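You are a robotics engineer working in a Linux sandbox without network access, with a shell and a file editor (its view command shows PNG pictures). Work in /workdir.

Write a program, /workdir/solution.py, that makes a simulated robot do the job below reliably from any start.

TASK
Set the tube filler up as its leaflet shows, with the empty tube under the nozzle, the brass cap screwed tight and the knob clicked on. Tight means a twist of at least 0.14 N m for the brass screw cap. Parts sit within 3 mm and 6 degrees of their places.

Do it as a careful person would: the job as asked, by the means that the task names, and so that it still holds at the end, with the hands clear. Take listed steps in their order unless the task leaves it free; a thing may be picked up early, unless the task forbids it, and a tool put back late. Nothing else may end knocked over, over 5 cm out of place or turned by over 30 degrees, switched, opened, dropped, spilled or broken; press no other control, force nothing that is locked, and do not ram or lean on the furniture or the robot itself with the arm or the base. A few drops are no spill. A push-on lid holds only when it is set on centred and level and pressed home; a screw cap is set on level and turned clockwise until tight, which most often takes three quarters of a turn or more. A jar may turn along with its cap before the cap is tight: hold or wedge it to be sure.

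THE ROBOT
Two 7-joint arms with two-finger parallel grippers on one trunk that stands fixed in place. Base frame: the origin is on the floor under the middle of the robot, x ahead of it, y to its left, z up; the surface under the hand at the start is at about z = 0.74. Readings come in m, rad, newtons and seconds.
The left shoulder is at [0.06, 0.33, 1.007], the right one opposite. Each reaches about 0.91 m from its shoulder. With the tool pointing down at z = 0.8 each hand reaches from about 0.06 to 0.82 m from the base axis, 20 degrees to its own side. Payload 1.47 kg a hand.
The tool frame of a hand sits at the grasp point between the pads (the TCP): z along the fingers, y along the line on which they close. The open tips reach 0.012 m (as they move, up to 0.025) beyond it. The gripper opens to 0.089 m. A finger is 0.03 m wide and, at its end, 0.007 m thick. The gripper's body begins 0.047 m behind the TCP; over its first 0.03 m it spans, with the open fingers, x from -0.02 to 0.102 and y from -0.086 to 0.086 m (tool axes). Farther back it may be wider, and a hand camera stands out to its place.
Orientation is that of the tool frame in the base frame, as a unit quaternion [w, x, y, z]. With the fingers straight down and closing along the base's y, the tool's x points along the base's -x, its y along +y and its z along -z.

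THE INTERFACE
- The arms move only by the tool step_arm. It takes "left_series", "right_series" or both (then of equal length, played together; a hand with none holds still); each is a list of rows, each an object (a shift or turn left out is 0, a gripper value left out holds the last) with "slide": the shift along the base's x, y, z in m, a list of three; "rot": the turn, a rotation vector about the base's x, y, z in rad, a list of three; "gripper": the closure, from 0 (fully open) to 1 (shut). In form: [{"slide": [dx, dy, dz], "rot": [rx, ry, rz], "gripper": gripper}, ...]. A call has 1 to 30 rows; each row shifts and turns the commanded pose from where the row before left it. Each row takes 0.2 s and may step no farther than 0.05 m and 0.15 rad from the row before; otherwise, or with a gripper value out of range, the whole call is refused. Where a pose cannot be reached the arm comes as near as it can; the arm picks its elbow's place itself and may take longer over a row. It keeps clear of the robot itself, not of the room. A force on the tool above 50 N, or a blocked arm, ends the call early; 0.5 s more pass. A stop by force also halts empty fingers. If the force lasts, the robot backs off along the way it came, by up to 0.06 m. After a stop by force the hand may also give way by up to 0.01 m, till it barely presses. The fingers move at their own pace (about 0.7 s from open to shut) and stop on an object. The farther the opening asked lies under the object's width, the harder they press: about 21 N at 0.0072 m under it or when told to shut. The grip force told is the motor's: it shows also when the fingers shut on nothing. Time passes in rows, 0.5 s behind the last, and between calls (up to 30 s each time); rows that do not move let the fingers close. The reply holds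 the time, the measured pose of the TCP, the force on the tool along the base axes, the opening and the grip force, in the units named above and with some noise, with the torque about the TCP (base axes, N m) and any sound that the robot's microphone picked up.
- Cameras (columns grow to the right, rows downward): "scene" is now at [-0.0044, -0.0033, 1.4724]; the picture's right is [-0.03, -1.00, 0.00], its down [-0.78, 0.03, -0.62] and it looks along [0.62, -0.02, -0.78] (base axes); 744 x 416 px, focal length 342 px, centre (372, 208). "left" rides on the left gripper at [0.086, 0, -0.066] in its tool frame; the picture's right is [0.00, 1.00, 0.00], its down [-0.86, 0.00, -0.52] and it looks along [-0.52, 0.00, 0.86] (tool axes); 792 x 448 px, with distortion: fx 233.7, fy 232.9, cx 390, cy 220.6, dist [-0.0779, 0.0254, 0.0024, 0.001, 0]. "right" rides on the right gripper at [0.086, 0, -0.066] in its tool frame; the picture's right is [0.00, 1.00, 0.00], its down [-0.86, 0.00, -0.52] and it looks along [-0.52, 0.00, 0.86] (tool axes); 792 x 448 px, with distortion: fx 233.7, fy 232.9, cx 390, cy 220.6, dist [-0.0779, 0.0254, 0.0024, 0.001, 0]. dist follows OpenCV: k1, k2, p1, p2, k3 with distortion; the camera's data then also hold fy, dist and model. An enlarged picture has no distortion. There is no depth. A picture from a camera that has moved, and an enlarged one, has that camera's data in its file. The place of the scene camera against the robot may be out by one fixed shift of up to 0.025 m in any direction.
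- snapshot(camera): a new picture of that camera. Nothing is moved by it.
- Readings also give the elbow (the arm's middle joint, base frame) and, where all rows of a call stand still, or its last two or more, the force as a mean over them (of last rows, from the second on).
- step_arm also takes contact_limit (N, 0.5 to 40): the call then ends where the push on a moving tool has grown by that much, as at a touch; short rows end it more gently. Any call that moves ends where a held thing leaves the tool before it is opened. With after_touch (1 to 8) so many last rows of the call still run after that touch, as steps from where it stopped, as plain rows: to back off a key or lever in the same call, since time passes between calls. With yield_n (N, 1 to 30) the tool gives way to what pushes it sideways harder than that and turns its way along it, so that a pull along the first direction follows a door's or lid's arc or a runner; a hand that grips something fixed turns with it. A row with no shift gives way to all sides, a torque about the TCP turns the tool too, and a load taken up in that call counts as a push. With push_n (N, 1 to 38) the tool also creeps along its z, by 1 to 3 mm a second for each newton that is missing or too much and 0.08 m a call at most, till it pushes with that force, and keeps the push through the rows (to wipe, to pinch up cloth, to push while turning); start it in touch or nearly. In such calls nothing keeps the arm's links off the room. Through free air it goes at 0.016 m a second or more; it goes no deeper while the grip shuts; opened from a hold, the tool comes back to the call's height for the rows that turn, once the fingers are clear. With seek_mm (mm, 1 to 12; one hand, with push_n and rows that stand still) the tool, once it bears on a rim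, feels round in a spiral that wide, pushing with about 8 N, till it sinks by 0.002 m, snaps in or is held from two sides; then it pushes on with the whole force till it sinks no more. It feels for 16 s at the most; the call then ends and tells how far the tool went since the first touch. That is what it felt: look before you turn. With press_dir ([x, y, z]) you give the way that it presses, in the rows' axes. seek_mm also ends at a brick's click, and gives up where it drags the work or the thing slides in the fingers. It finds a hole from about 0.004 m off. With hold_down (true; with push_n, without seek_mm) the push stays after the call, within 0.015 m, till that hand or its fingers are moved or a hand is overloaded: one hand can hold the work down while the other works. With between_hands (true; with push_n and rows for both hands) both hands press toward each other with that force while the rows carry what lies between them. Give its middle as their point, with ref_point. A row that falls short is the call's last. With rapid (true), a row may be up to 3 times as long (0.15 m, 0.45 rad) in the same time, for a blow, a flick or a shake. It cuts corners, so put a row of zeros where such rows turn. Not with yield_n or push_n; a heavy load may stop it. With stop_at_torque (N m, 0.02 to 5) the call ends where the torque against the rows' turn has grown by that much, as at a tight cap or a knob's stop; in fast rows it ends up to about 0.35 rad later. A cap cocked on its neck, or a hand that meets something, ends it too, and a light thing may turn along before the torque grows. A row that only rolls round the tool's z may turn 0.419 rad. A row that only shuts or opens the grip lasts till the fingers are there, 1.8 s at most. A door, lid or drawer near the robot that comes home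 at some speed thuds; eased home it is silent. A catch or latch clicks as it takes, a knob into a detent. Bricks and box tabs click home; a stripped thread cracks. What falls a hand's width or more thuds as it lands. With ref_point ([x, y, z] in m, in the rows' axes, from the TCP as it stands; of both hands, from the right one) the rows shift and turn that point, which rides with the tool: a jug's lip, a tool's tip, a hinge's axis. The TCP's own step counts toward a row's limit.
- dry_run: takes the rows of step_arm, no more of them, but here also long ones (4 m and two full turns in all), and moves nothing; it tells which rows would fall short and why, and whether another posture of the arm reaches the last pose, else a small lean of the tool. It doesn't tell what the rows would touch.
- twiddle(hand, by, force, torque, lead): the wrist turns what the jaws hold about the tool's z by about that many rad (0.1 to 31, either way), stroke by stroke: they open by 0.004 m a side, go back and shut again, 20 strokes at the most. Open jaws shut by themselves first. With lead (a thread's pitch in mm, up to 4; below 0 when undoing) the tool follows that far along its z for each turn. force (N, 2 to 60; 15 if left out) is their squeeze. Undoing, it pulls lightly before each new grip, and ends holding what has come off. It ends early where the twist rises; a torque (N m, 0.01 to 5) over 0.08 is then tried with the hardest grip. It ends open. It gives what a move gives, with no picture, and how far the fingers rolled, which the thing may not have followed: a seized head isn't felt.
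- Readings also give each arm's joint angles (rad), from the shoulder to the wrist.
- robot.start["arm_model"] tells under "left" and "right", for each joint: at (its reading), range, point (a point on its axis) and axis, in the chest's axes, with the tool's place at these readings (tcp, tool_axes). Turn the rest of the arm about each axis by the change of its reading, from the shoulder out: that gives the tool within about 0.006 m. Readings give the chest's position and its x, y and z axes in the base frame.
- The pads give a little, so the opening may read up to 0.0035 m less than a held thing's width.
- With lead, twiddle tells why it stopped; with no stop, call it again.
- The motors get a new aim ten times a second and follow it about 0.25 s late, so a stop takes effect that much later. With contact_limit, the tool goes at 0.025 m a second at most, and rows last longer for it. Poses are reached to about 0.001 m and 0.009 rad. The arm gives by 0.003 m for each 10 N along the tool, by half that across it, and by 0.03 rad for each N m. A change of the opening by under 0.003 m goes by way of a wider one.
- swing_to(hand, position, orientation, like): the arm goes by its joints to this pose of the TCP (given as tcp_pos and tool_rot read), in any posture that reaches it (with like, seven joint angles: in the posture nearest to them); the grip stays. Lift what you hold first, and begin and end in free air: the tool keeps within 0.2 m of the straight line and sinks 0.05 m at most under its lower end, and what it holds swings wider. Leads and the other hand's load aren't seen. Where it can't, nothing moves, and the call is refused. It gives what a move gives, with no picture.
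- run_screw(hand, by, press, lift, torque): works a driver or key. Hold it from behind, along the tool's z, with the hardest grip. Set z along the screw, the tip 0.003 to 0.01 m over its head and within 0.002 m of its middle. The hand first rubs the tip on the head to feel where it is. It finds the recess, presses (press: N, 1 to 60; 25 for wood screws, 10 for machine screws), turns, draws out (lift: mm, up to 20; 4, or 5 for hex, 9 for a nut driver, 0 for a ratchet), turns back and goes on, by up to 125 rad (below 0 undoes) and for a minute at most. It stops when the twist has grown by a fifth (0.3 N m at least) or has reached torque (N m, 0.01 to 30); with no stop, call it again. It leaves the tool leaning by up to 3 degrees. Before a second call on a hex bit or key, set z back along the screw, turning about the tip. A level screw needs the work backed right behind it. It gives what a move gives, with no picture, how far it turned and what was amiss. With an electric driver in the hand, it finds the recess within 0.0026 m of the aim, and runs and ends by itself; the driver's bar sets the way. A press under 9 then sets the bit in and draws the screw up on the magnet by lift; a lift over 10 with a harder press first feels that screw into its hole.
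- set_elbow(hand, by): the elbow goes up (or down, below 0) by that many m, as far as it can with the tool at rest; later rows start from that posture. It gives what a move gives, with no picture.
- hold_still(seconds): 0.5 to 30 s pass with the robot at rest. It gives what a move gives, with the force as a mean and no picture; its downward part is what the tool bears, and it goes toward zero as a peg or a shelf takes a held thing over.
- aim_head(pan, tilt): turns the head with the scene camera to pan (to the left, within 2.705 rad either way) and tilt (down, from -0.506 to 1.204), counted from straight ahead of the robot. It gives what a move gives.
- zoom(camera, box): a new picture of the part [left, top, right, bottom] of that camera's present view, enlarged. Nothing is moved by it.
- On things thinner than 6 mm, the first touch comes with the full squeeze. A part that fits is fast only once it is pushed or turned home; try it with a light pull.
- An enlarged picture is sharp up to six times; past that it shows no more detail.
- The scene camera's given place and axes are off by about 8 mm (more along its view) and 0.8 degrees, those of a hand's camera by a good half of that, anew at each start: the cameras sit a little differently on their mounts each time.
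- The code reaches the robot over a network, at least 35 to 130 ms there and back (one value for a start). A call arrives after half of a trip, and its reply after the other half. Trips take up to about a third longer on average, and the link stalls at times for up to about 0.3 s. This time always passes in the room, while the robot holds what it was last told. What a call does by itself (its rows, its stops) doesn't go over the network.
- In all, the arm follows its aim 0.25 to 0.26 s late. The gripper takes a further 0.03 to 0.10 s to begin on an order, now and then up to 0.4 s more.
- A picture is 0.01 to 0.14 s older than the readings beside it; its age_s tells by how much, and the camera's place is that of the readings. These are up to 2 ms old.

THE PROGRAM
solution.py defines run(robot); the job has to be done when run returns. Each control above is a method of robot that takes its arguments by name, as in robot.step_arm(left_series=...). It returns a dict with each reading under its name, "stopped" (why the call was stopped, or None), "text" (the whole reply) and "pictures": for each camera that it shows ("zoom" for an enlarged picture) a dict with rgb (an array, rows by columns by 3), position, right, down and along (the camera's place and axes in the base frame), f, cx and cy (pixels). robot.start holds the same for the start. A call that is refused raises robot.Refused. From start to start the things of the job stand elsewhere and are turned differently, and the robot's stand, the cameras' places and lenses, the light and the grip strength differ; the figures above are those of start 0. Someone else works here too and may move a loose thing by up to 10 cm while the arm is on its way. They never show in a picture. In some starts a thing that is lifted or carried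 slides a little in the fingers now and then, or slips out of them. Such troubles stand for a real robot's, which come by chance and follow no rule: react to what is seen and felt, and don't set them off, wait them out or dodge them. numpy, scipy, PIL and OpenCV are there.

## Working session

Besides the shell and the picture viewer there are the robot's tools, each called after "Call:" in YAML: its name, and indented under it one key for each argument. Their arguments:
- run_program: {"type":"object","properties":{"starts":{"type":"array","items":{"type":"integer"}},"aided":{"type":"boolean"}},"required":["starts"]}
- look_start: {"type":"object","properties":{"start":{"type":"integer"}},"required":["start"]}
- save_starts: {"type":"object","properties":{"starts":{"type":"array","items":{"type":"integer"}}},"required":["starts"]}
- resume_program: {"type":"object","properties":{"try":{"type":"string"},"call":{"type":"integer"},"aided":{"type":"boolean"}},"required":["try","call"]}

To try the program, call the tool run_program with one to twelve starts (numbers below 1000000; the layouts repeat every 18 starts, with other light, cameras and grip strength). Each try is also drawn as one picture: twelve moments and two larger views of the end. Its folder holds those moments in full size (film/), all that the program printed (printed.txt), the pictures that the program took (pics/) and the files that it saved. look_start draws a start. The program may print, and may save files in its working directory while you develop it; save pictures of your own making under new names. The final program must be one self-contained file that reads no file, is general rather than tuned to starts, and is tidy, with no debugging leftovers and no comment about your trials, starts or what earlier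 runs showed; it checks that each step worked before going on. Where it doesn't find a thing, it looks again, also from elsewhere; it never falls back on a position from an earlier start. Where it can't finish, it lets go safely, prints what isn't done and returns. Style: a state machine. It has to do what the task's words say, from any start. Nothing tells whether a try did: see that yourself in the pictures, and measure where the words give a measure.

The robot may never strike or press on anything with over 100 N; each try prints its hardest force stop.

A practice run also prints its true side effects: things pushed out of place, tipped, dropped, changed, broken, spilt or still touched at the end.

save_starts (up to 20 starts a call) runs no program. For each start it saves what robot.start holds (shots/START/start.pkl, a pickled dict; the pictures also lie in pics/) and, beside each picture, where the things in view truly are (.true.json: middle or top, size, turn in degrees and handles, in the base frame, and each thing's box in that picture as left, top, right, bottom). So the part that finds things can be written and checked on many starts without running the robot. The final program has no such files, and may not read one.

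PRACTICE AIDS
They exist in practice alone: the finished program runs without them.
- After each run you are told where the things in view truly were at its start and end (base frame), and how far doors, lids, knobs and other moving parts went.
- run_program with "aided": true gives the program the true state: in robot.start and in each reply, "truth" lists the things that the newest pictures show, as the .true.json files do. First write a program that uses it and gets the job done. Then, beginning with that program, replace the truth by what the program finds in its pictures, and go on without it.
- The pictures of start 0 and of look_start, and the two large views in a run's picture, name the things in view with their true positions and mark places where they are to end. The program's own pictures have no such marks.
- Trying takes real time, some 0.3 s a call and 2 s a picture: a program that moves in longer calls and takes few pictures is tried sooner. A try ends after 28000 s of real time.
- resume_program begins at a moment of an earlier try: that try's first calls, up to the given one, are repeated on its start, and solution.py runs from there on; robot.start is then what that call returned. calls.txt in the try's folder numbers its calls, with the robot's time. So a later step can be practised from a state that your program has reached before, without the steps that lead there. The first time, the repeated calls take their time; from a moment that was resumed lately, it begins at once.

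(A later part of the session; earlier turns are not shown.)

```bash
cd /workdir && ls && wc -l src/*.py && cat dev/e9.py && cat build.sh
```

```text
build.sh
dev
mont.py
pics
runs
shots
solution.py
src
start0
  321 src/a_head.py
  288 src/b_vision.py
  250 src/c_motion.py
  303 src/d_plan.py
  706 src/e_job.py
 1868 total

def run(robot):
    import pickle
    st=pickle.load(open('/workdir/shots/9/start.pkl','rb'))
    class R:
        start=dict(st,**{k:v for k,v in robot.start.items() if k!='pictures'}); Refused=robot.Refused
        def __getattr__(s,n): return getattr(robot,n)
    b=Body(R()); h='left'
    b.glide('right',shifted(b.pose('right'),UP*.12)); b.glide('right',parked('right'))
    b.grip(h,0); top=np.array([.546,.103,.76]); Rr=spin(np.pi/2)@DOWN
    tool=top+UP*finger_reach(0),Rr
    b.glide(h,shifted(b.pose(h),UP*.1)); b.move(h,shifted(tool,UP*.15)); b.move(h,shifted(tool,UP*.02)); print(b.feel(h,shifted(tool,-UP*.006),2),b.pose(h)[0],b.gap(h))
    print(b.rows(h,[{}]*3+[{'slide':[0.0004*0,0.005,0]}]*16,push_n=4,press_dir=[0,0,-1]),b.pose(h)[0],b.readings['left_ft_force'])
    b.glide(h,shifted(b.pose(h),UP*.05))
#!/bin/bash
cd /workdir; cat src/[a-z]_*.py "$@" > solution.py; python3 -c "import ast;ast.parse(open('solution.py').read())"
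```

```bash
cd /workdir && cat src/a_head.py src/b_vision.py
```

```text
"""Sets the tube filler up as its leaflet shows.

The order is: socket, tube, yoke, nozzle, barrel, piston, screw cap, knob. Things are found by
matching their outlines to the edges in the pictures, and the cameras are calibrated on the
filler's base. A state machine (Job) takes each part from finding it to checking it in its place.
A pose is a pair (position, rotation matrix) in the base frame; shapes are given in mm.
"""
from collections import Counter
from dataclasses import dataclass, field
from functools import lru_cache
from itertools import product

import cv2
import numpy as np
from scipy import ndimage
from scipy.spatial.transform import Rotation

MM = 1e-3
UP = np.array([0.0, 0.0, 1.0])
TABLE_Z = 0.74
WORK_AREA = (0.22, 0.90), (-0.50, 0.56)
REACH_AREA = (0.20, 0.94), (-0.60, 0.72)
SIDE = {"left": 1, "right": -1}
WRIST = 0.247
FULL_GAP = 0.089
HOVER = 16 * MM
SQUEEZE = 9 * MM
CAP_TORQUE = 0.22
THREAD_PITCH_MM = 2.0


# ---------------------------------------------------------------- geometry

def turn(vector):
    return cv2.Rodrigues(np.asarray(vector, float))[0]


def spin(angle):
    return turn(UP * angle)


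def rotvec(matrix):
    return Rotation.from_matrix(matrix).as_rotvec()


def unit(v):
    v = np.asarray(v, float)
    return v / (np.linalg.norm(v, axis=-1, keepdims=True) + 1e-12)


def length(v):
    return float(np.linalg.norm(v))


def ramp(x, zero, one):
    return np.clip((x - zero) / (one - zero), 0, 1)


def compose(a, b):
    return a[0] + a[1] @ b[0], a[1] @ b[1]


def invert(a):
    return -a[1].T @ a[0], a[1].T


def shifted(pose, by):
    return pose[0] + by, pose[1]


def between(a, b, t):
    return a[0] + (b[0] - a[0]) * t, a[1] @ turn(rotvec(a[1].T @ b[1]) * t)


def placed(points, pose):
    return points @ pose[1].T + pose[0]


def angle_between(a, b):
    return float(np.arccos(np.clip(a @ b, -1, 1)))


def tilt_of(pose):
    return angle_between(pose[1][:, 2], UP)


def yaw_of(matrix):
    return float(np.arctan2(matrix[1, 0], matrix[0, 0]))


def wrap(angle):
    return (angle + np.pi) % (2 * np.pi) - np.pi


DOWN = np.diag([-1.0, 1.0, -1.0])
HAND_CAMERA = np.array([0.086, 0.0, -0.066]), turn([0, -0.5463, 0]) @ spin(np.pi / 2)


class Lathe:
    """A turned solid: its outline (r, z) from the foot up, and further circles on its faces.

    The outline's corners listed in faint show no usable edge."""

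    def __init__(self, outline, marks=(), at=(0, 0), faint=()):
        self.r, self.z = np.array(outline, float).T * MM
        self.z = self.z + np.arange(len(self.z)) * 1e-9
        self.circles = np.array([c for i, c in enumerate(outline) if i not in faint] + list(marks)) * MM
        self.at = np.array([at[0], at[1], 0]) * MM
        self.low = self.at + (-self.r.max(), -self.r.max(), self.z[0])
        self.high = self.at + (self.r.max(), self.r.max(), self.z[-1])

    def inside(self, points, grow):
        p = points - self.at
        radii = [np.interp(p[..., 2] + s * grow, self.z, self.r, left=-1, right=-1) for s in (1, -1)]
        radius = np.minimum(*radii) if grow < 0 else np.maximum(*radii)
        return np.hypot(p[..., 0], p[..., 1]) < radius + grow

    def edges(self, eye, n):
        """Points and tangents of the circles, and of the contour as seen from eye."""
        eye = eye - self.at
        a = np.arange(n) * 2 * np.pi / n
        ring = np.c_[np.cos(a), np.sin(a), 0 * a]
        points, tangents, valid = [], [], []
        for r, z in self.circles:
            every = 1 if r > 8 * MM else 2
            points.append(r * ring[::every] + UP * z)
            tangents.append(np.cross(UP, ring[::every]))
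            valid.append(np.ones(len(points[-1]), bool))
        for r0, z0, r1, z1 in zip(self.r, self.z, self.r[1:], self.z[1:]):
            count = int(min(z1 - z0, 0.06) / 0.1 * n)
            c = (r0 + (r1 - r0) / (z1 - z0) * (eye[2] - z0)) / max(np.hypot(eye[0], eye[1]), 1e-6)
            for s in (1, -1) if count else ():
                b = np.arctan2(eye[1], eye[0]) + s * np.arccos(np.clip(c, -1, 1))
                p0, p1 = (np.array([r * np.cos(b), r * np.sin(b), z]) for r, z in ((r0, z0), (r1, z1)))
                points.append(p0 + (np.arange(count)[:, None] + 0.5) / count * (p1 - p0))
                tangents.append(np.tile(unit(p1 - p0), (count, 1)))
                valid.append(np.full(count, abs(c) < 1))
        return np.vstack(points) + self.at, np.vstack(tangents), np.concatenate(valid)

    def skin(self):
        """Points all over the surface, a few mm apart."""
        r, z = np.r_[0, self.r, 0], np.r_[self.z[0], self.z, self.z[-1]]
        rings = []
        for i in range(len(r) - 1):
            for t in np.arange(0, 1, 4 * MM / max(np.hypot(r[i + 1] - r[i], z[i + 1] - z[i]), 4 * MM)):
                radius = r[i] + t * (r[i + 1] - r[i])
                a = np.linspace(0, 2 * np.pi, int(radius * 1800) + 1, endpoint=False)
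                rings.append(np.c_[radius * np.cos(a), radius * np.sin(a), 0 * a + z[i] + t * (z[i + 1] - z[i])])
        return np.vstack(rings) + self.at


class Block:
    """A box between two corners, with circles (x, y, r) on its top."""

    def __init__(self, low, high, marks=(), foot_shows=True):
        self.low, self.high = np.minimum(low, high) * MM, np.maximum(low, high) * MM
        self.marks = np.array(marks, float).reshape(-1, 3) * MM
        self.levels = (self.high[2], self.low[2]) if foot_shows else (self.high[2],)
        self.corners = np.array(list(product(*zip(self.low, self.high))))

    def inside(self, points, grow):
        return np.all((points > self.low - grow) & (points < self.high + grow), axis=-1)

    def distance(self, points):
        d = np.maximum(self.low - points, points - self.high)
        return np.linalg.norm(np.maximum(d, 0), axis=-1) + np.minimum(d.max(axis=-1), 0)

    def edges(self, eye, n):
        points, tangents = [], []
        t = np.linspace(0.06, 0.94, n // 2)
        for z in self.levels:
            for i in (0, 1):
                for side in (self.low, self.high):
                    p = np.full((len(t), 3), z)
                    p[:, i] = self.low[i] + t * (self.high[i] - self.low[i])
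                    p[:, 1 - i] = side[1 - i]
                    points.append(p)
                    tangents.append(np.tile(np.eye(3)[i], (len(t), 1)))
        a = np.arange(n // 2) * 4 * np.pi / n
        for x, y, r in self.marks:
            points.append(np.c_[x + r * np.cos(a), y + r * np.sin(a), self.high[2] + 0 * a])
            tangents.append(np.c_[-np.sin(a), np.cos(a), 0 * a])
        points = np.vstack(points)
        return points, np.vstack(tangents), np.ones(len(points), bool)

    def skin(self):
        axes = [np.linspace(a, b, int((b - a) / (4 * MM)) + 2) for a, b in zip(self.low, self.high)]
        points = np.stack(np.meshgrid(*axes), -1).reshape(-1, 3)
        return points[~self.inside(points, -1e-6)]


def edges(solids, pose, eye, n):
    p, R = pose
    points, tangents, valid = (np.concatenate(x) for x in zip(*(s.edges((eye - p) @ R, n) for s in solids)))
    return points @ R.T + p, tangents @ R.T, valid


SIGHT_STEPS = np.r_[np.arange(0.5, 8, 0.5), np.arange(8, 260, 3.0)] * MM


def hidden(points, eye, solids, pose, grow):
    """Which points lie behind these solids, as seen from eye."""
    p, R = pose
    points, eye = (points - p) @ R, (eye - p) @ R
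    toward, far = unit(eye - points), np.linalg.norm(eye - points, axis=1, keepdims=True)
    out = np.zeros(len(points), bool)
    for solid in solids:
        aside = np.linalg.norm(np.cross((solid.low + solid.high) / 2 - points, toward), axis=1)
        near = ~out & (aside < length(solid.high - solid.low) / 2 + MM)
        rays = points[near, None] + toward[near, None] * np.minimum(SIGHT_STEPS, far[near] - 0.005)[..., None]
        out[near] = solid.inside(rays, grow).any(axis=1)
    return out


def finger_reach(gap):
    """How far the finger tips lie beyond the TCP at this opening."""
    return float(np.interp(gap / MM, [10, 32, 46, 56, 70, 89], [25.1, 24.7, 23.4, 22.0, 18.8, 12.0])) * MM


@lru_cache(maxsize=64)
def fingers(gap):
    """The two fingers with their links, in the tool frame."""
    y, tip = gap / 2 / MM, finger_reach(gap) / MM
    return [Block((-x, s * y0, tip - z0), (x, s * y1, tip - z1)) for s in (1, -1) for x, y0, y1, z0, z1 in (
        (15, y, y + 7, 7, 0), (15, y, y + 13, 42, 7), (10, y, y + 22, 56, 40), (8, y, y + 43, 92, 52))]


HAND_BODY = [Block((-22, -50, -100), (22, 50, -47)), Block((-36, -50, -160), (36, 50, -100)),
             Block((-42, -42, -300), (42, 42, -160)), Block((-56, -18, -135), (-22, 18, -82))]
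CAMERA_BODY = [Block((70, -16, -108), (118, 16, -60)), Block((25, -8, -140), (90, 8, -85))]


# ---------------------------------------------------------------- the kit

@dataclass(eq=False)
class Thing:
    """A shape, with z up from its foot. For the parts to be fitted, in mm and degrees:

    width: across the grip; grip: height of the point that the fingers pinch;
    bites: how far the finger tips may reach past that point;
    entry, seat: height of the foot above the base's foot where it can first touch, and when home;
    ledge: the least height above its seat at which it can hang on an edge;
    rests: the tilts at which it lies steadily on the bench."""
    name: str
    colour: str
    solids: list
    width: float = 0
    grip: float = 0
    bites: tuple = ()
    entry: float = 0
    seat: float = 0
    ledge: float = 0
    rests: tuple = (0,)
    skin: np.ndarray = field(init=False)
    core: np.ndarray = field(init=False)

    def __post_init__(self):
        for size in ("width", "grip", "bites", "entry", "seat", "ledge"):
            setattr(self, size, np.multiply(getattr(self, size), MM))
        self.rests = np.radians(self.rests)
        self.skin = np.vstack([s.skin() for s in self.solids])
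        self.box = Block(self.skin.min(0) / MM, self.skin.max(0) / MM)
        self.height = float(self.skin[:, 2].max())
        self.radius = float(np.linalg.norm(self.skin[:, :2], axis=1).max())
        self.round = isinstance(self.solids[0], Lathe)
        points = np.random.default_rng(0).uniform(self.skin.min(0), self.skin.max(0), (4000, 3))
        self.core = points[self.solids[0].inside(points, -1.5 * MM)][:24]

    def middle(self, pose):
        return placed(UP * self.height / 2, pose)

    def lowest(self, pose):
        return float(placed(self.skin, pose)[:, 2].min())

    def upended(self, pose):
        return compose(pose, (UP * self.height, turn([np.pi, 0, 0])))

    def resting(self, R, level):
        """The pose with this rotation that rests on a level, with the middle over x = y = 0."""
        return UP * (level - (self.skin @ R[2]).min()) - R[:, 2] * (1, 1, 0) * self.height / 2, R

    def stances(self, level, tilts):
        """The resting poses at these tilts, turned every way that makes a difference."""
        turns = [(tilt, yaw) for tilt in tilts for yaw in (
            np.arange(0, 2 * np.pi if self is RACK else np.pi, 0.1) if not self.round
            else np.arange(0, 2 * np.pi, np.pi / 12) if np.sin(tilt) > 0.1 else [0])]
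        return [self.resting(spin(yaw) @ turn([0, tilt, 0]), level) for tilt, yaw in turns]


POSTS = [Lathe([(7, 12), (7, 108), (4, 108), (4, 119), (3, 120)], at=(0, y), faint=(0, 2, 3)) for y in (55, -55)]
BASE = Thing("base", "red", [Block((-49.8, -79.8, 0), (49.8, 79.8, 11.7), foot_shows=False),
                             Lathe([(21.7, 12), (21.7, 20)], [(16.7, 20)], faint=(0,)), *POSTS])
RACK = Thing("rack", "wood", [Block((-21.8, -57.8, 0), (21.8, 57.8, 33.6), [(0, -28, 12.8), (0, 32, 11)])])
BATTENS = Thing("battens", "wood", [Block((-28, 32, 0), (28, 40, 12)), Block((-28, -40, 0), (28, -32, 12)),
                                    Block((-5, -32, 0), (5, 32, 4))])
SOCKET = Thing("tube socket", "black", [Lathe([(15, 0), (16, 1), (16, 40.8), (15, 42)], [(11.1, 42)], faint=(0,))],
               width=32, grip=29, bites=(11, 6, 2), entry=20, seat=14, ledge=5.6, rests=(0, 90, 180))
TUBE = Thing("empty tube", "pale", [Lathe(
    [(7.2, 0), (7.2, 11), (6, 12), (10, 15.7), (10, 82)], [(10, 32.7), (10, 58.1), (10, 68.8)], faint=(1, 2))],
    width=20, grip=62, bites=(13, 5, 0), entry=56, seat=19, ledge=20, rests=(90,))
YOKE = Thing("yoke", "red", [Block((-24, -68, 0), (24, 68, 8), [(0, 55, 4.5), (0, -55, 4.5), (0, 0, 12.5)])],
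             width=48, grip=4, bites=(10, 2.4), entry=120, seat=108, ledge=6)
NOZZLE = Thing("brass nozzle", "brass", [Lathe(
    [(3, 0), (4.5, 14), (12, 18.5), (12, 26), (26, 26), (26, 32), (19.65, 32), (19.65, 39.3), (18.3, 40.6)],
    faint=(1, 3))], width=52, grip=29, bites=(10, 5, 2), entry=116, seat=90, ledge=7, rests=(48.5, 90, 180))
BARREL = Thing("steel barrel", "pale", [Lathe([(23, 0), (23, 62)], [(20.4, 62), (20.4, 0)])],
               width=46, grip=36, bites=(12, 5), entry=131, seat=122, ledge=7, rests=(0, 90, 180))
PISTON = Thing("piston", "pale", [Lathe(
    [(18.6, 0), (19.6, 1), (19.6, 13), (18.6, 14), (6, 14), (6, 81), (4.8, 82)], faint=(0, 3))],
    width=12, grip=70, bites=(13, 5, 0), entry=184, seat=130.7, ledge=30, rests=(0, 101.3))
CAP = Thing("brass screw cap", "brass", [Lathe(
    [(27.8, 0), (27.8, 13.8), (26.9, 14.9)], [(6.4, 14.9), (23.5, 0)], faint=(1,))],
    width=56, grip=7.5, bites=(5, 2), entry=213, seat=178.7, ledge=5.3, rests=(0, 90, 180))
KNOB = Thing("palm knob", "black", [Lathe(
    [(11, 0), (11, 7.2), (18, 12), (18, 20.9), (15, 24)], [(6.2, 0)], faint=(1,))],
    width=36, grip=16.5, bites=(11, 4.5), entry=213, seat=201, ledge=5, rests=(0, 59.7, 90, 180))
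PARTS = [SOCKET, TUBE, YOKE, NOZZLE, BARREL, PISTON, CAP, KNOB]
TUBE_IN_RACK = np.array([0, 32, 4]) * MM, np.eye(3)
YOKE_STAND = 12 * MM
CAP_TIGHT = 174.6 * MM
THREAD_RIDGES = 52 * MM, 60.5 * MM, 2.5 * MM

# ---------------------------------------------------------------- seeing

def disc(size):
    return cv2.getStructuringElement(cv2.MORPH_ELLIPSE, (size, size))


class View:
    """An enlarged picture with its camera's pose. mount corrects that pose (shift and turn)."""

    def __init__(self, picture, pose, mount, blockers=()):
        self.rgb = picture["rgb"]
        self.f = picture["f"]
        self.centre = np.array([picture["cx"], picture["cy"]]) - 0.5
        self.given = pose
        self.blockers = list(blockers)
        self.cache = {}
        self.remount(mount)

    def remount(self, mount):
        self.eye, self.R = compose(self.given, (mount[:3], turn(mount[3:])))

    def project(self, points):
        v = (points - self.eye) @ self.R
        return v[..., :2] / np.maximum(v[..., 2:], 1e-3) * self.f + self.centre

    def on_plane(self, uv, z):
        rays = np.c_[(uv - self.centre) / self.f, np.ones(len(uv))] @ self.R.T
        return self.eye + rays * (z - self.eye[2]) / np.minimum(rays[:, 2:], -1e-3)

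    def pixel_size(self, point):
        return max(float((point - self.eye) @ self.R[:, 2]), 0.02) / self.f

    def shows(self, uv):
        h, w = self.rgb.shape[:2]
        return np.all((uv > 3) & (uv < (w - 4, h - 4)), axis=-1)

    def blocked(self, points, blockers=()):
        """Which points are out of the picture, or behind the hand or these (solids, pose)."""
        out = ~self.shows(self.project(points))
        for solids, pose in self.blockers + list(blockers):
            if not out.all():
                out[~out] = hidden(points[~out], self.eye, solids, pose, 0.7 * MM)
        return out

    def normals(self, points, tangents):
        uv = self.project(points)
        t = unit(self.project(points + tangents * 1e-4) - uv)
        return uv, np.stack([-t[..., 1], t[..., 0]], -1)

    @staticmethod
    def sample(image, uv):
        uv = uv.astype(np.float32)
        return cv2.remap(image, uv[..., 0], uv[..., 1], cv2.INTER_LINEAR)

    def gradient(self):
        if "gradient" not in self.cache:
            image = cv2.GaussianBlur(np.log(self.rgb.astype(np.float32) + 40), (0, 0), 1.0)
            self.cache["gradient"] = [cv2.Sobel(image, cv2.CV_32F, d, 1 - d, ksize=1, scale=1.25) for d in (1, 0)]
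        return self.cache["gradient"]

    def grain(self, blur):
        """For each pixel, the direction of the edge nearby as (cos, sin) of twice its angle."""
        if blur not in self.cache:
            gx, gy = self.gradient()
            xx, yy, xy = ((a * b).mean(-1) for a, b in ((gx, gx), (gy, gy), (gx, gy)))
            floor = 0.03 ** 2 + 4 * float(np.percentile(xx + yy, 30))
            tensor = np.dstack([xx - yy, 2 * xy]) / (xx + yy + floor)[..., None]
            self.cache[blur] = cv2.GaussianBlur(tensor.astype(np.float32), (0, 0), blur)
        return self.cache[blur]

    def colour(self, name):
        """For each pixel, how well it fits the named colour (0 to 1)."""
        if name not in self.cache:
            r, g, b = np.moveaxis(cv2.GaussianBlur(self.rgb.astype(np.float32) + 6, (0, 0), 1.0), -1, 0)
            light = (r + g + b) / np.percentile(r + g + b, 80)
            warm, ruddy, green = np.log(r / b), np.log(r * b / g ** 2), np.log(g ** 2 / (r * b))
            grey = ramp(warm, 0.45, 0.25) * ramp(warm, -0.7, -0.5) * ramp(green, 0.35, 0.2)
            maps = {"red": ramp(warm, 0.2, 0.4) * ramp(ruddy, 0.2, 0.4),
                    "brass": ramp(warm, 0.5, 0.8) * ramp(green, 0.1, 0.3),
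                    "wood": ramp(warm, 0.2, 0.35) * ramp(ruddy, 0.3, 0.15) * ramp(green, 0.5, 0.3),
                    "black": ramp(light, 0.72, 0.55) * grey,
                    "pale": ramp(light, 0.25, 0.4) * np.maximum(grey, 0.6 * ramp(warm, -0.5, -0.3)),
                    "bench": np.maximum(ramp(light, 0.45, 0.55) * grey, ramp(green, 0.2, 0.3) * ramp(warm, 0.1, 0))}
            self.cache.update({k: v.astype(np.float32) for k, v in maps.items()})
        return self.cache[name]

    def near_edges(self, pixels):
        """For each pixel, whether there is an edge within so many pixels."""
        if "calm" not in self.cache:
            calm = np.linalg.norm(self.grain(1.0), axis=-1) < 0.25
            self.cache["calm"] = cv2.distanceTransform(calm.astype(np.uint8), cv2.DIST_L2, 3)
        return (self.cache["calm"] < pixels).astype(np.float32)

    def changed_since(self, earlier):
        """For each pixel, whether it looks different in an earlier picture of the same framing."""
        if "changed" not in self.cache:
            now, then = (cv2.GaussianBlur(np.log(v.rgb.astype(np.float32) + 40), (0, 0), 1.5) for v in (self, earlier))
            differs = np.abs(now - then - np.median(now - then, axis=(0, 1))).max(-1) > 0.08
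            self.cache["changed"] = cv2.dilate(differs.astype(np.uint8), disc(7))
        return self.cache["changed"]

    def covered_by(self, things):
        """For each pixel, whether it lies on or next to one of these (thing, pose)."""
        mask = np.zeros(self.rgb.shape[:2], np.uint8)
        for thing, pose in things:
            cv2.fillConvexPoly(mask, cv2.convexHull(self.project(placed(thing.skin, pose)).astype(np.int32)), 1)
        return cv2.dilate(mask, disc(15))

    def nearest_edges(self, uv, normal, reach):
        """For each point, the edge across its normal that lies near and is clear; and its weight."""
        s = np.arange(-np.ceil(reach) - 1, np.ceil(reach) + 1.1, 0.5)
        gx, gy = (self.sample(g, uv[:, None] + normal[:, None] * s[:, None]) for g in self.gradient())
        g = np.sqrt(((gx * normal[:, :1, None] + gy * normal[:, 1:, None]) ** 2).mean(-1))
        peak = (g[:, 1:-1] >= g[:, :-2]) & (g[:, 1:-1] > g[:, 2:])
        k = (peak * np.minimum(g[:, 1:-1], 0.25) * np.exp(-1.5 * (s[1:-1] / reach) ** 2)).argmax(1) + 1
        i = np.arange(len(k))
        a, b, c = g[i, k - 1], g[i, k], g[i, k + 1]
        offset = s[k] + 0.25 * np.clip((a - c) / np.minimum(a - 2 * b + c, -1e-9), -1, 1)
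        return uv + normal * offset[:, None], ramp(b, 0.02, 0.12) * peak[i, k - 1]


def outline(view, thing, pose, n, blockers=()):
    """The thing's edge points and tangents, and which of them the view shows."""
    points, tangents, seen = edges(thing.solids, pose, view.eye, n)
    seen &= ~hidden(points, view.eye, thing.solids, pose, -0.15 * MM)
    seen[seen] = ~view.blocked(points[seen], blockers)
    return points, tangents, seen


def fit(scene, x, spread, reaches):
    """Adjusts x until the outlines lie on the pictures' edges.

    scene(x) lists (view, thing, pose, blockers); spread is how far each x may be off;
    reaches are the search widths in pixels, one for each round."""
    x, spread = np.array(x, float), np.array(spread, float)
    first = x.copy()
    for reach in reaches:
        matches = []
        for view, thing, pose, blockers in scene(x):
            points, tangents, seen = outline(view, thing, pose, 48, blockers)
            uv, normal = view.normals(points[seen], tangents[seen])
            matches.append((seen, normal, *(view.nearest_edges(uv, normal, reach) if len(uv) else (uv, uv[:, 0]))))

        def misses(y):
            return np.concatenate([
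                ((view.project(edges(thing.solids, pose, view.eye, 48)[0][seen]) - target) * normal).sum(1)
                for (view, thing, pose, _), (seen, normal, target, _) in zip(scene(y), matches)])

        miss = misses(x)
        slope = np.stack([(misses(x + 1e-3 * spread * e) - miss) / 1e-3 for e in np.eye(len(x))], 1)
        clear = np.concatenate([m[3] for m in matches])
        step = np.zeros(len(x))
        for _ in range(6):
            w = 0.2 * clear / (1 + ((miss + slope @ step) / (0.45 * reach)) ** 2) ** 2
            step = -np.linalg.solve(slope.T @ (slope * w[:, None]) + np.eye(len(x)),
                                    slope.T @ (w * miss) + (x - first) / spread)
        x = x + step * spread
    return x


def agreement(view, points, tangents, shifts, blur):
    """For each shift and each edge point, how well (-1 to 1) the picture shows that edge."""
    normal = view.normals(points, tangents)[1]
    wanted = np.c_[normal[:, 0] ** 2 - normal[:, 1] ** 2, 2 * normal[:, 0] * normal[:, 1]]
    return (view.sample(view.grain(blur), view.project(points + shifts[:, None])) * wanted).sum(-1)


def scores(view, thing, pose, shifts, grid, blockers=()):
    """How well (0 to 1) the picture fits the thing at pose, shifted by each of shifts (grid apart)."""
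    points, tangents, facing = edges(thing.solids, pose, view.eye, 32)
    facing &= ~hidden(points, view.eye, thing.solids, pose, -0.15 * MM)
    seen = np.flatnonzero(facing)[~view.blocked(points[facing], blockers)]
    core = placed(thing.core, pose)
    core = core[~view.blocked(core, blockers)]
    if len(seen) < 12 or len(core) < 1:
        return np.zeros(len(shifts))
    blur = float(np.clip(round(0.7 * grid / view.pixel_size(pose[0])) / 2, 0.5, 8))
    edge = agreement(view, points[seen], tangents[seen], shifts, blur).mean(1)
    tint = view.sample(view.colour(thing.colour), view.project(core + shifts[:, None])).mean(1)
    return edge * tint * ramp(len(seen) / facing.sum(), 0.05, 0.45)


def score(view, thing, pose, blockers=()):
    return float(scores(view, thing, pose, np.zeros((1, 3)), 0, blockers)[0])


def evidence(view, thing, pose, blockers=()):
    """The edges that are there less those that are not: tells apart poses of the same silhouette."""
    points, tangents, seen = outline(view, thing, pose, 48, blockers)
    if not seen.any():
        return 0.0
    return float((agreement(view, points[seen], tangents[seen], np.zeros((1, 3)), 0.5) - 0.3).sum())


def thread_shows(view, pose, blockers=()):
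    """How strongly the ridges of the barrel's thread show at its top end."""
    low, high, pitch = THREAD_RIDGES
    z = np.linspace(low, high, 60)
    eye = placed(view.eye, invert(pose))
    a = np.arctan2(eye[1], eye[0]) + np.linspace(-0.7, 0.7, 15)
    points = placed(BARREL.radius * np.c_[np.cos(a), np.sin(a), 0 * a][:, None] + UP * z[:, None], pose)
    points = points[~view.blocked(points[:, 30], blockers)]
    if np.hypot(eye[0], eye[1]) < 2 * BARREL.radius or len(points) < 3:
        return 0.0
    shade = view.sample(np.log(view.rgb.mean(-1, dtype=np.float32) + 40), view.project(points)).mean(0)
    ripple = (shade - np.polyval(np.polyfit(z, shade, 2), z)) * np.hanning(len(z))
    return float(abs(np.mean(ripple * np.exp(2j * np.pi * z / pitch))))


def lattice(x_range, y_range, grid):
    x, y = np.meshgrid(*(np.arange(a, b + 1e-9, grid) for a, b in (x_range, y_range)))
    return np.c_[x.ravel(), y.ravel(), np.zeros(x.size)]


def around(point, by):
    return (point[0] - by, point[0] + by), (point[1] - by, point[1] + by)


def settle(views, thing, pose, spread, span, blockers=(), axes=np.eye(3)):
    """The pose nearby that fits the views best. spread: for the shifts along and the turns about the axes."""
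    free = np.flatnonzero(spread)
    pivot = thing.middle(pose)

    def moved(x):
        d = np.zeros(6)
        d[free] = x
        R = turn(axes @ d[3:])
        return pivot + axes @ d[:3] + R @ (pose[0] - pivot), R @ pose[1]

    wide = max(span / views[0].pixel_size(pivot), 3)
    reaches = np.r_[np.geomspace(wide, 2, 3 + int(np.log2(wide))), 1.5]
    return moved(fit(lambda x: [(view, thing, moved(x), blockers) for view in views], np.zeros(len(free)),
                     np.array(spread)[free], reaches))


def search(view, thing, stances, area, keep=3, grid=3 * MM, blockers=()):
    """The best (score, pose) for the thing anywhere in area; stances are poses at x = y = 0."""
    cells = lattice(*area, grid)
    middles = cells + thing.middle(stances[0])
    busy = view.near_edges(1.2 * thing.radius / view.pixel_size(middles.mean(0)))
    cells = cells[np.concatenate([view.sample(busy, view.project(some[:, None]))[:, 0] > 0.5
                                  for some in np.array_split(middles, len(cells) // 30000 + 1)])]
    if not len(cells):
        return []
    tile = 0.15 * length(view.eye - middles.mean(0))
    hits = []
    for stance in stances:
        core = placed(thing.core[:6], stance)
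        tint = np.concatenate([view.sample(view.colour(thing.colour), view.project(core + some[:, None])).mean(1)
                               for some in np.array_split(cells, len(cells) // 30000 + 1)])
        likely = cells[tint > 0.35]
        tiles = np.floor((likely[:, :2] - cells[:, :2].min(0)) / tile) @ (1, 1000)
        for t in np.unique(tiles):
            group = likely[tiles == t]
            middle = group.mean(0)
            s = scores(view, thing, shifted(stance, middle), group - middle, grid)
            for _ in range(2):
                best = group[s.argmax()]
                hits.append((s.max(), shifted(stance, best)))
                s[np.linalg.norm(group - best, axis=1) < 0.02] = -1
    found, tried = [], []
    for rough, pose in sorted(hits, key=lambda h: -h[0]):
        if len(tried) >= 2 * keep + 2 or rough < 0.08:
            break
        if all(length(pose[0] - p) > 0.008 or length(pose[1][:, 2] - R[:, 2]) > 0.4 for p, R in tried):
            tried.append(pose)
            fine = lattice(*around((0, 0), grid), grid / 4)
            pose = shifted(pose, fine[scores(view, thing, pose, fine, grid / 4, blockers).argmax()])
            turns = not thing.round or abs(pose[1][2, 2]) < 0.99
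            pose = settle([view], thing, pose, [2 * MM, 2 * MM, 0, 0, 0, 0.1 * turns], (1 + 2 * turns) * MM, blockers)
            found.append((score(view, thing, pose, blockers), pose))
    return sorted(found, key=lambda h: -h[0])[:keep]


def clutter(view, where):
    """Points on whatever stands on the bench besides the known things, taken to be low at its rim."""
    unknown = 1 - view.covered_by(where.items())
    taken = (np.linalg.norm(view.grain(0.5), axis=-1) > 0.45) | (view.colour("bench") < 0.1)
    taken = cv2.morphologyEx(taken.astype(np.uint8) * unknown, cv2.MORPH_CLOSE, disc(23)) * unknown
    taken = cv2.morphologyEx(taken, cv2.MORPH_OPEN, disc(15))
    step = 0.012
    points = np.stack(np.mgrid[0.3:1.1:step, -0.62:0.62:step, TABLE_Z:TABLE_Z + 0.26:step], -1)
    uv = np.clip(np.round(view.project(points)).astype(int), 0, np.array(taken.shape[::-1]) - 1)
    solid = np.logical_and.accumulate(taken[uv[..., 1], uv[..., 0]] > 0, axis=2)
    inward = ndimage.distance_transform_edt(solid[..., 0]) * step
    solid &= solid[..., 2:3] & (points[..., 2] - TABLE_Z < 0.05 + 1.6 * inward[..., None])
    return points[solid & ~ndimage.binary_erosion(solid, border_value=1)]
```

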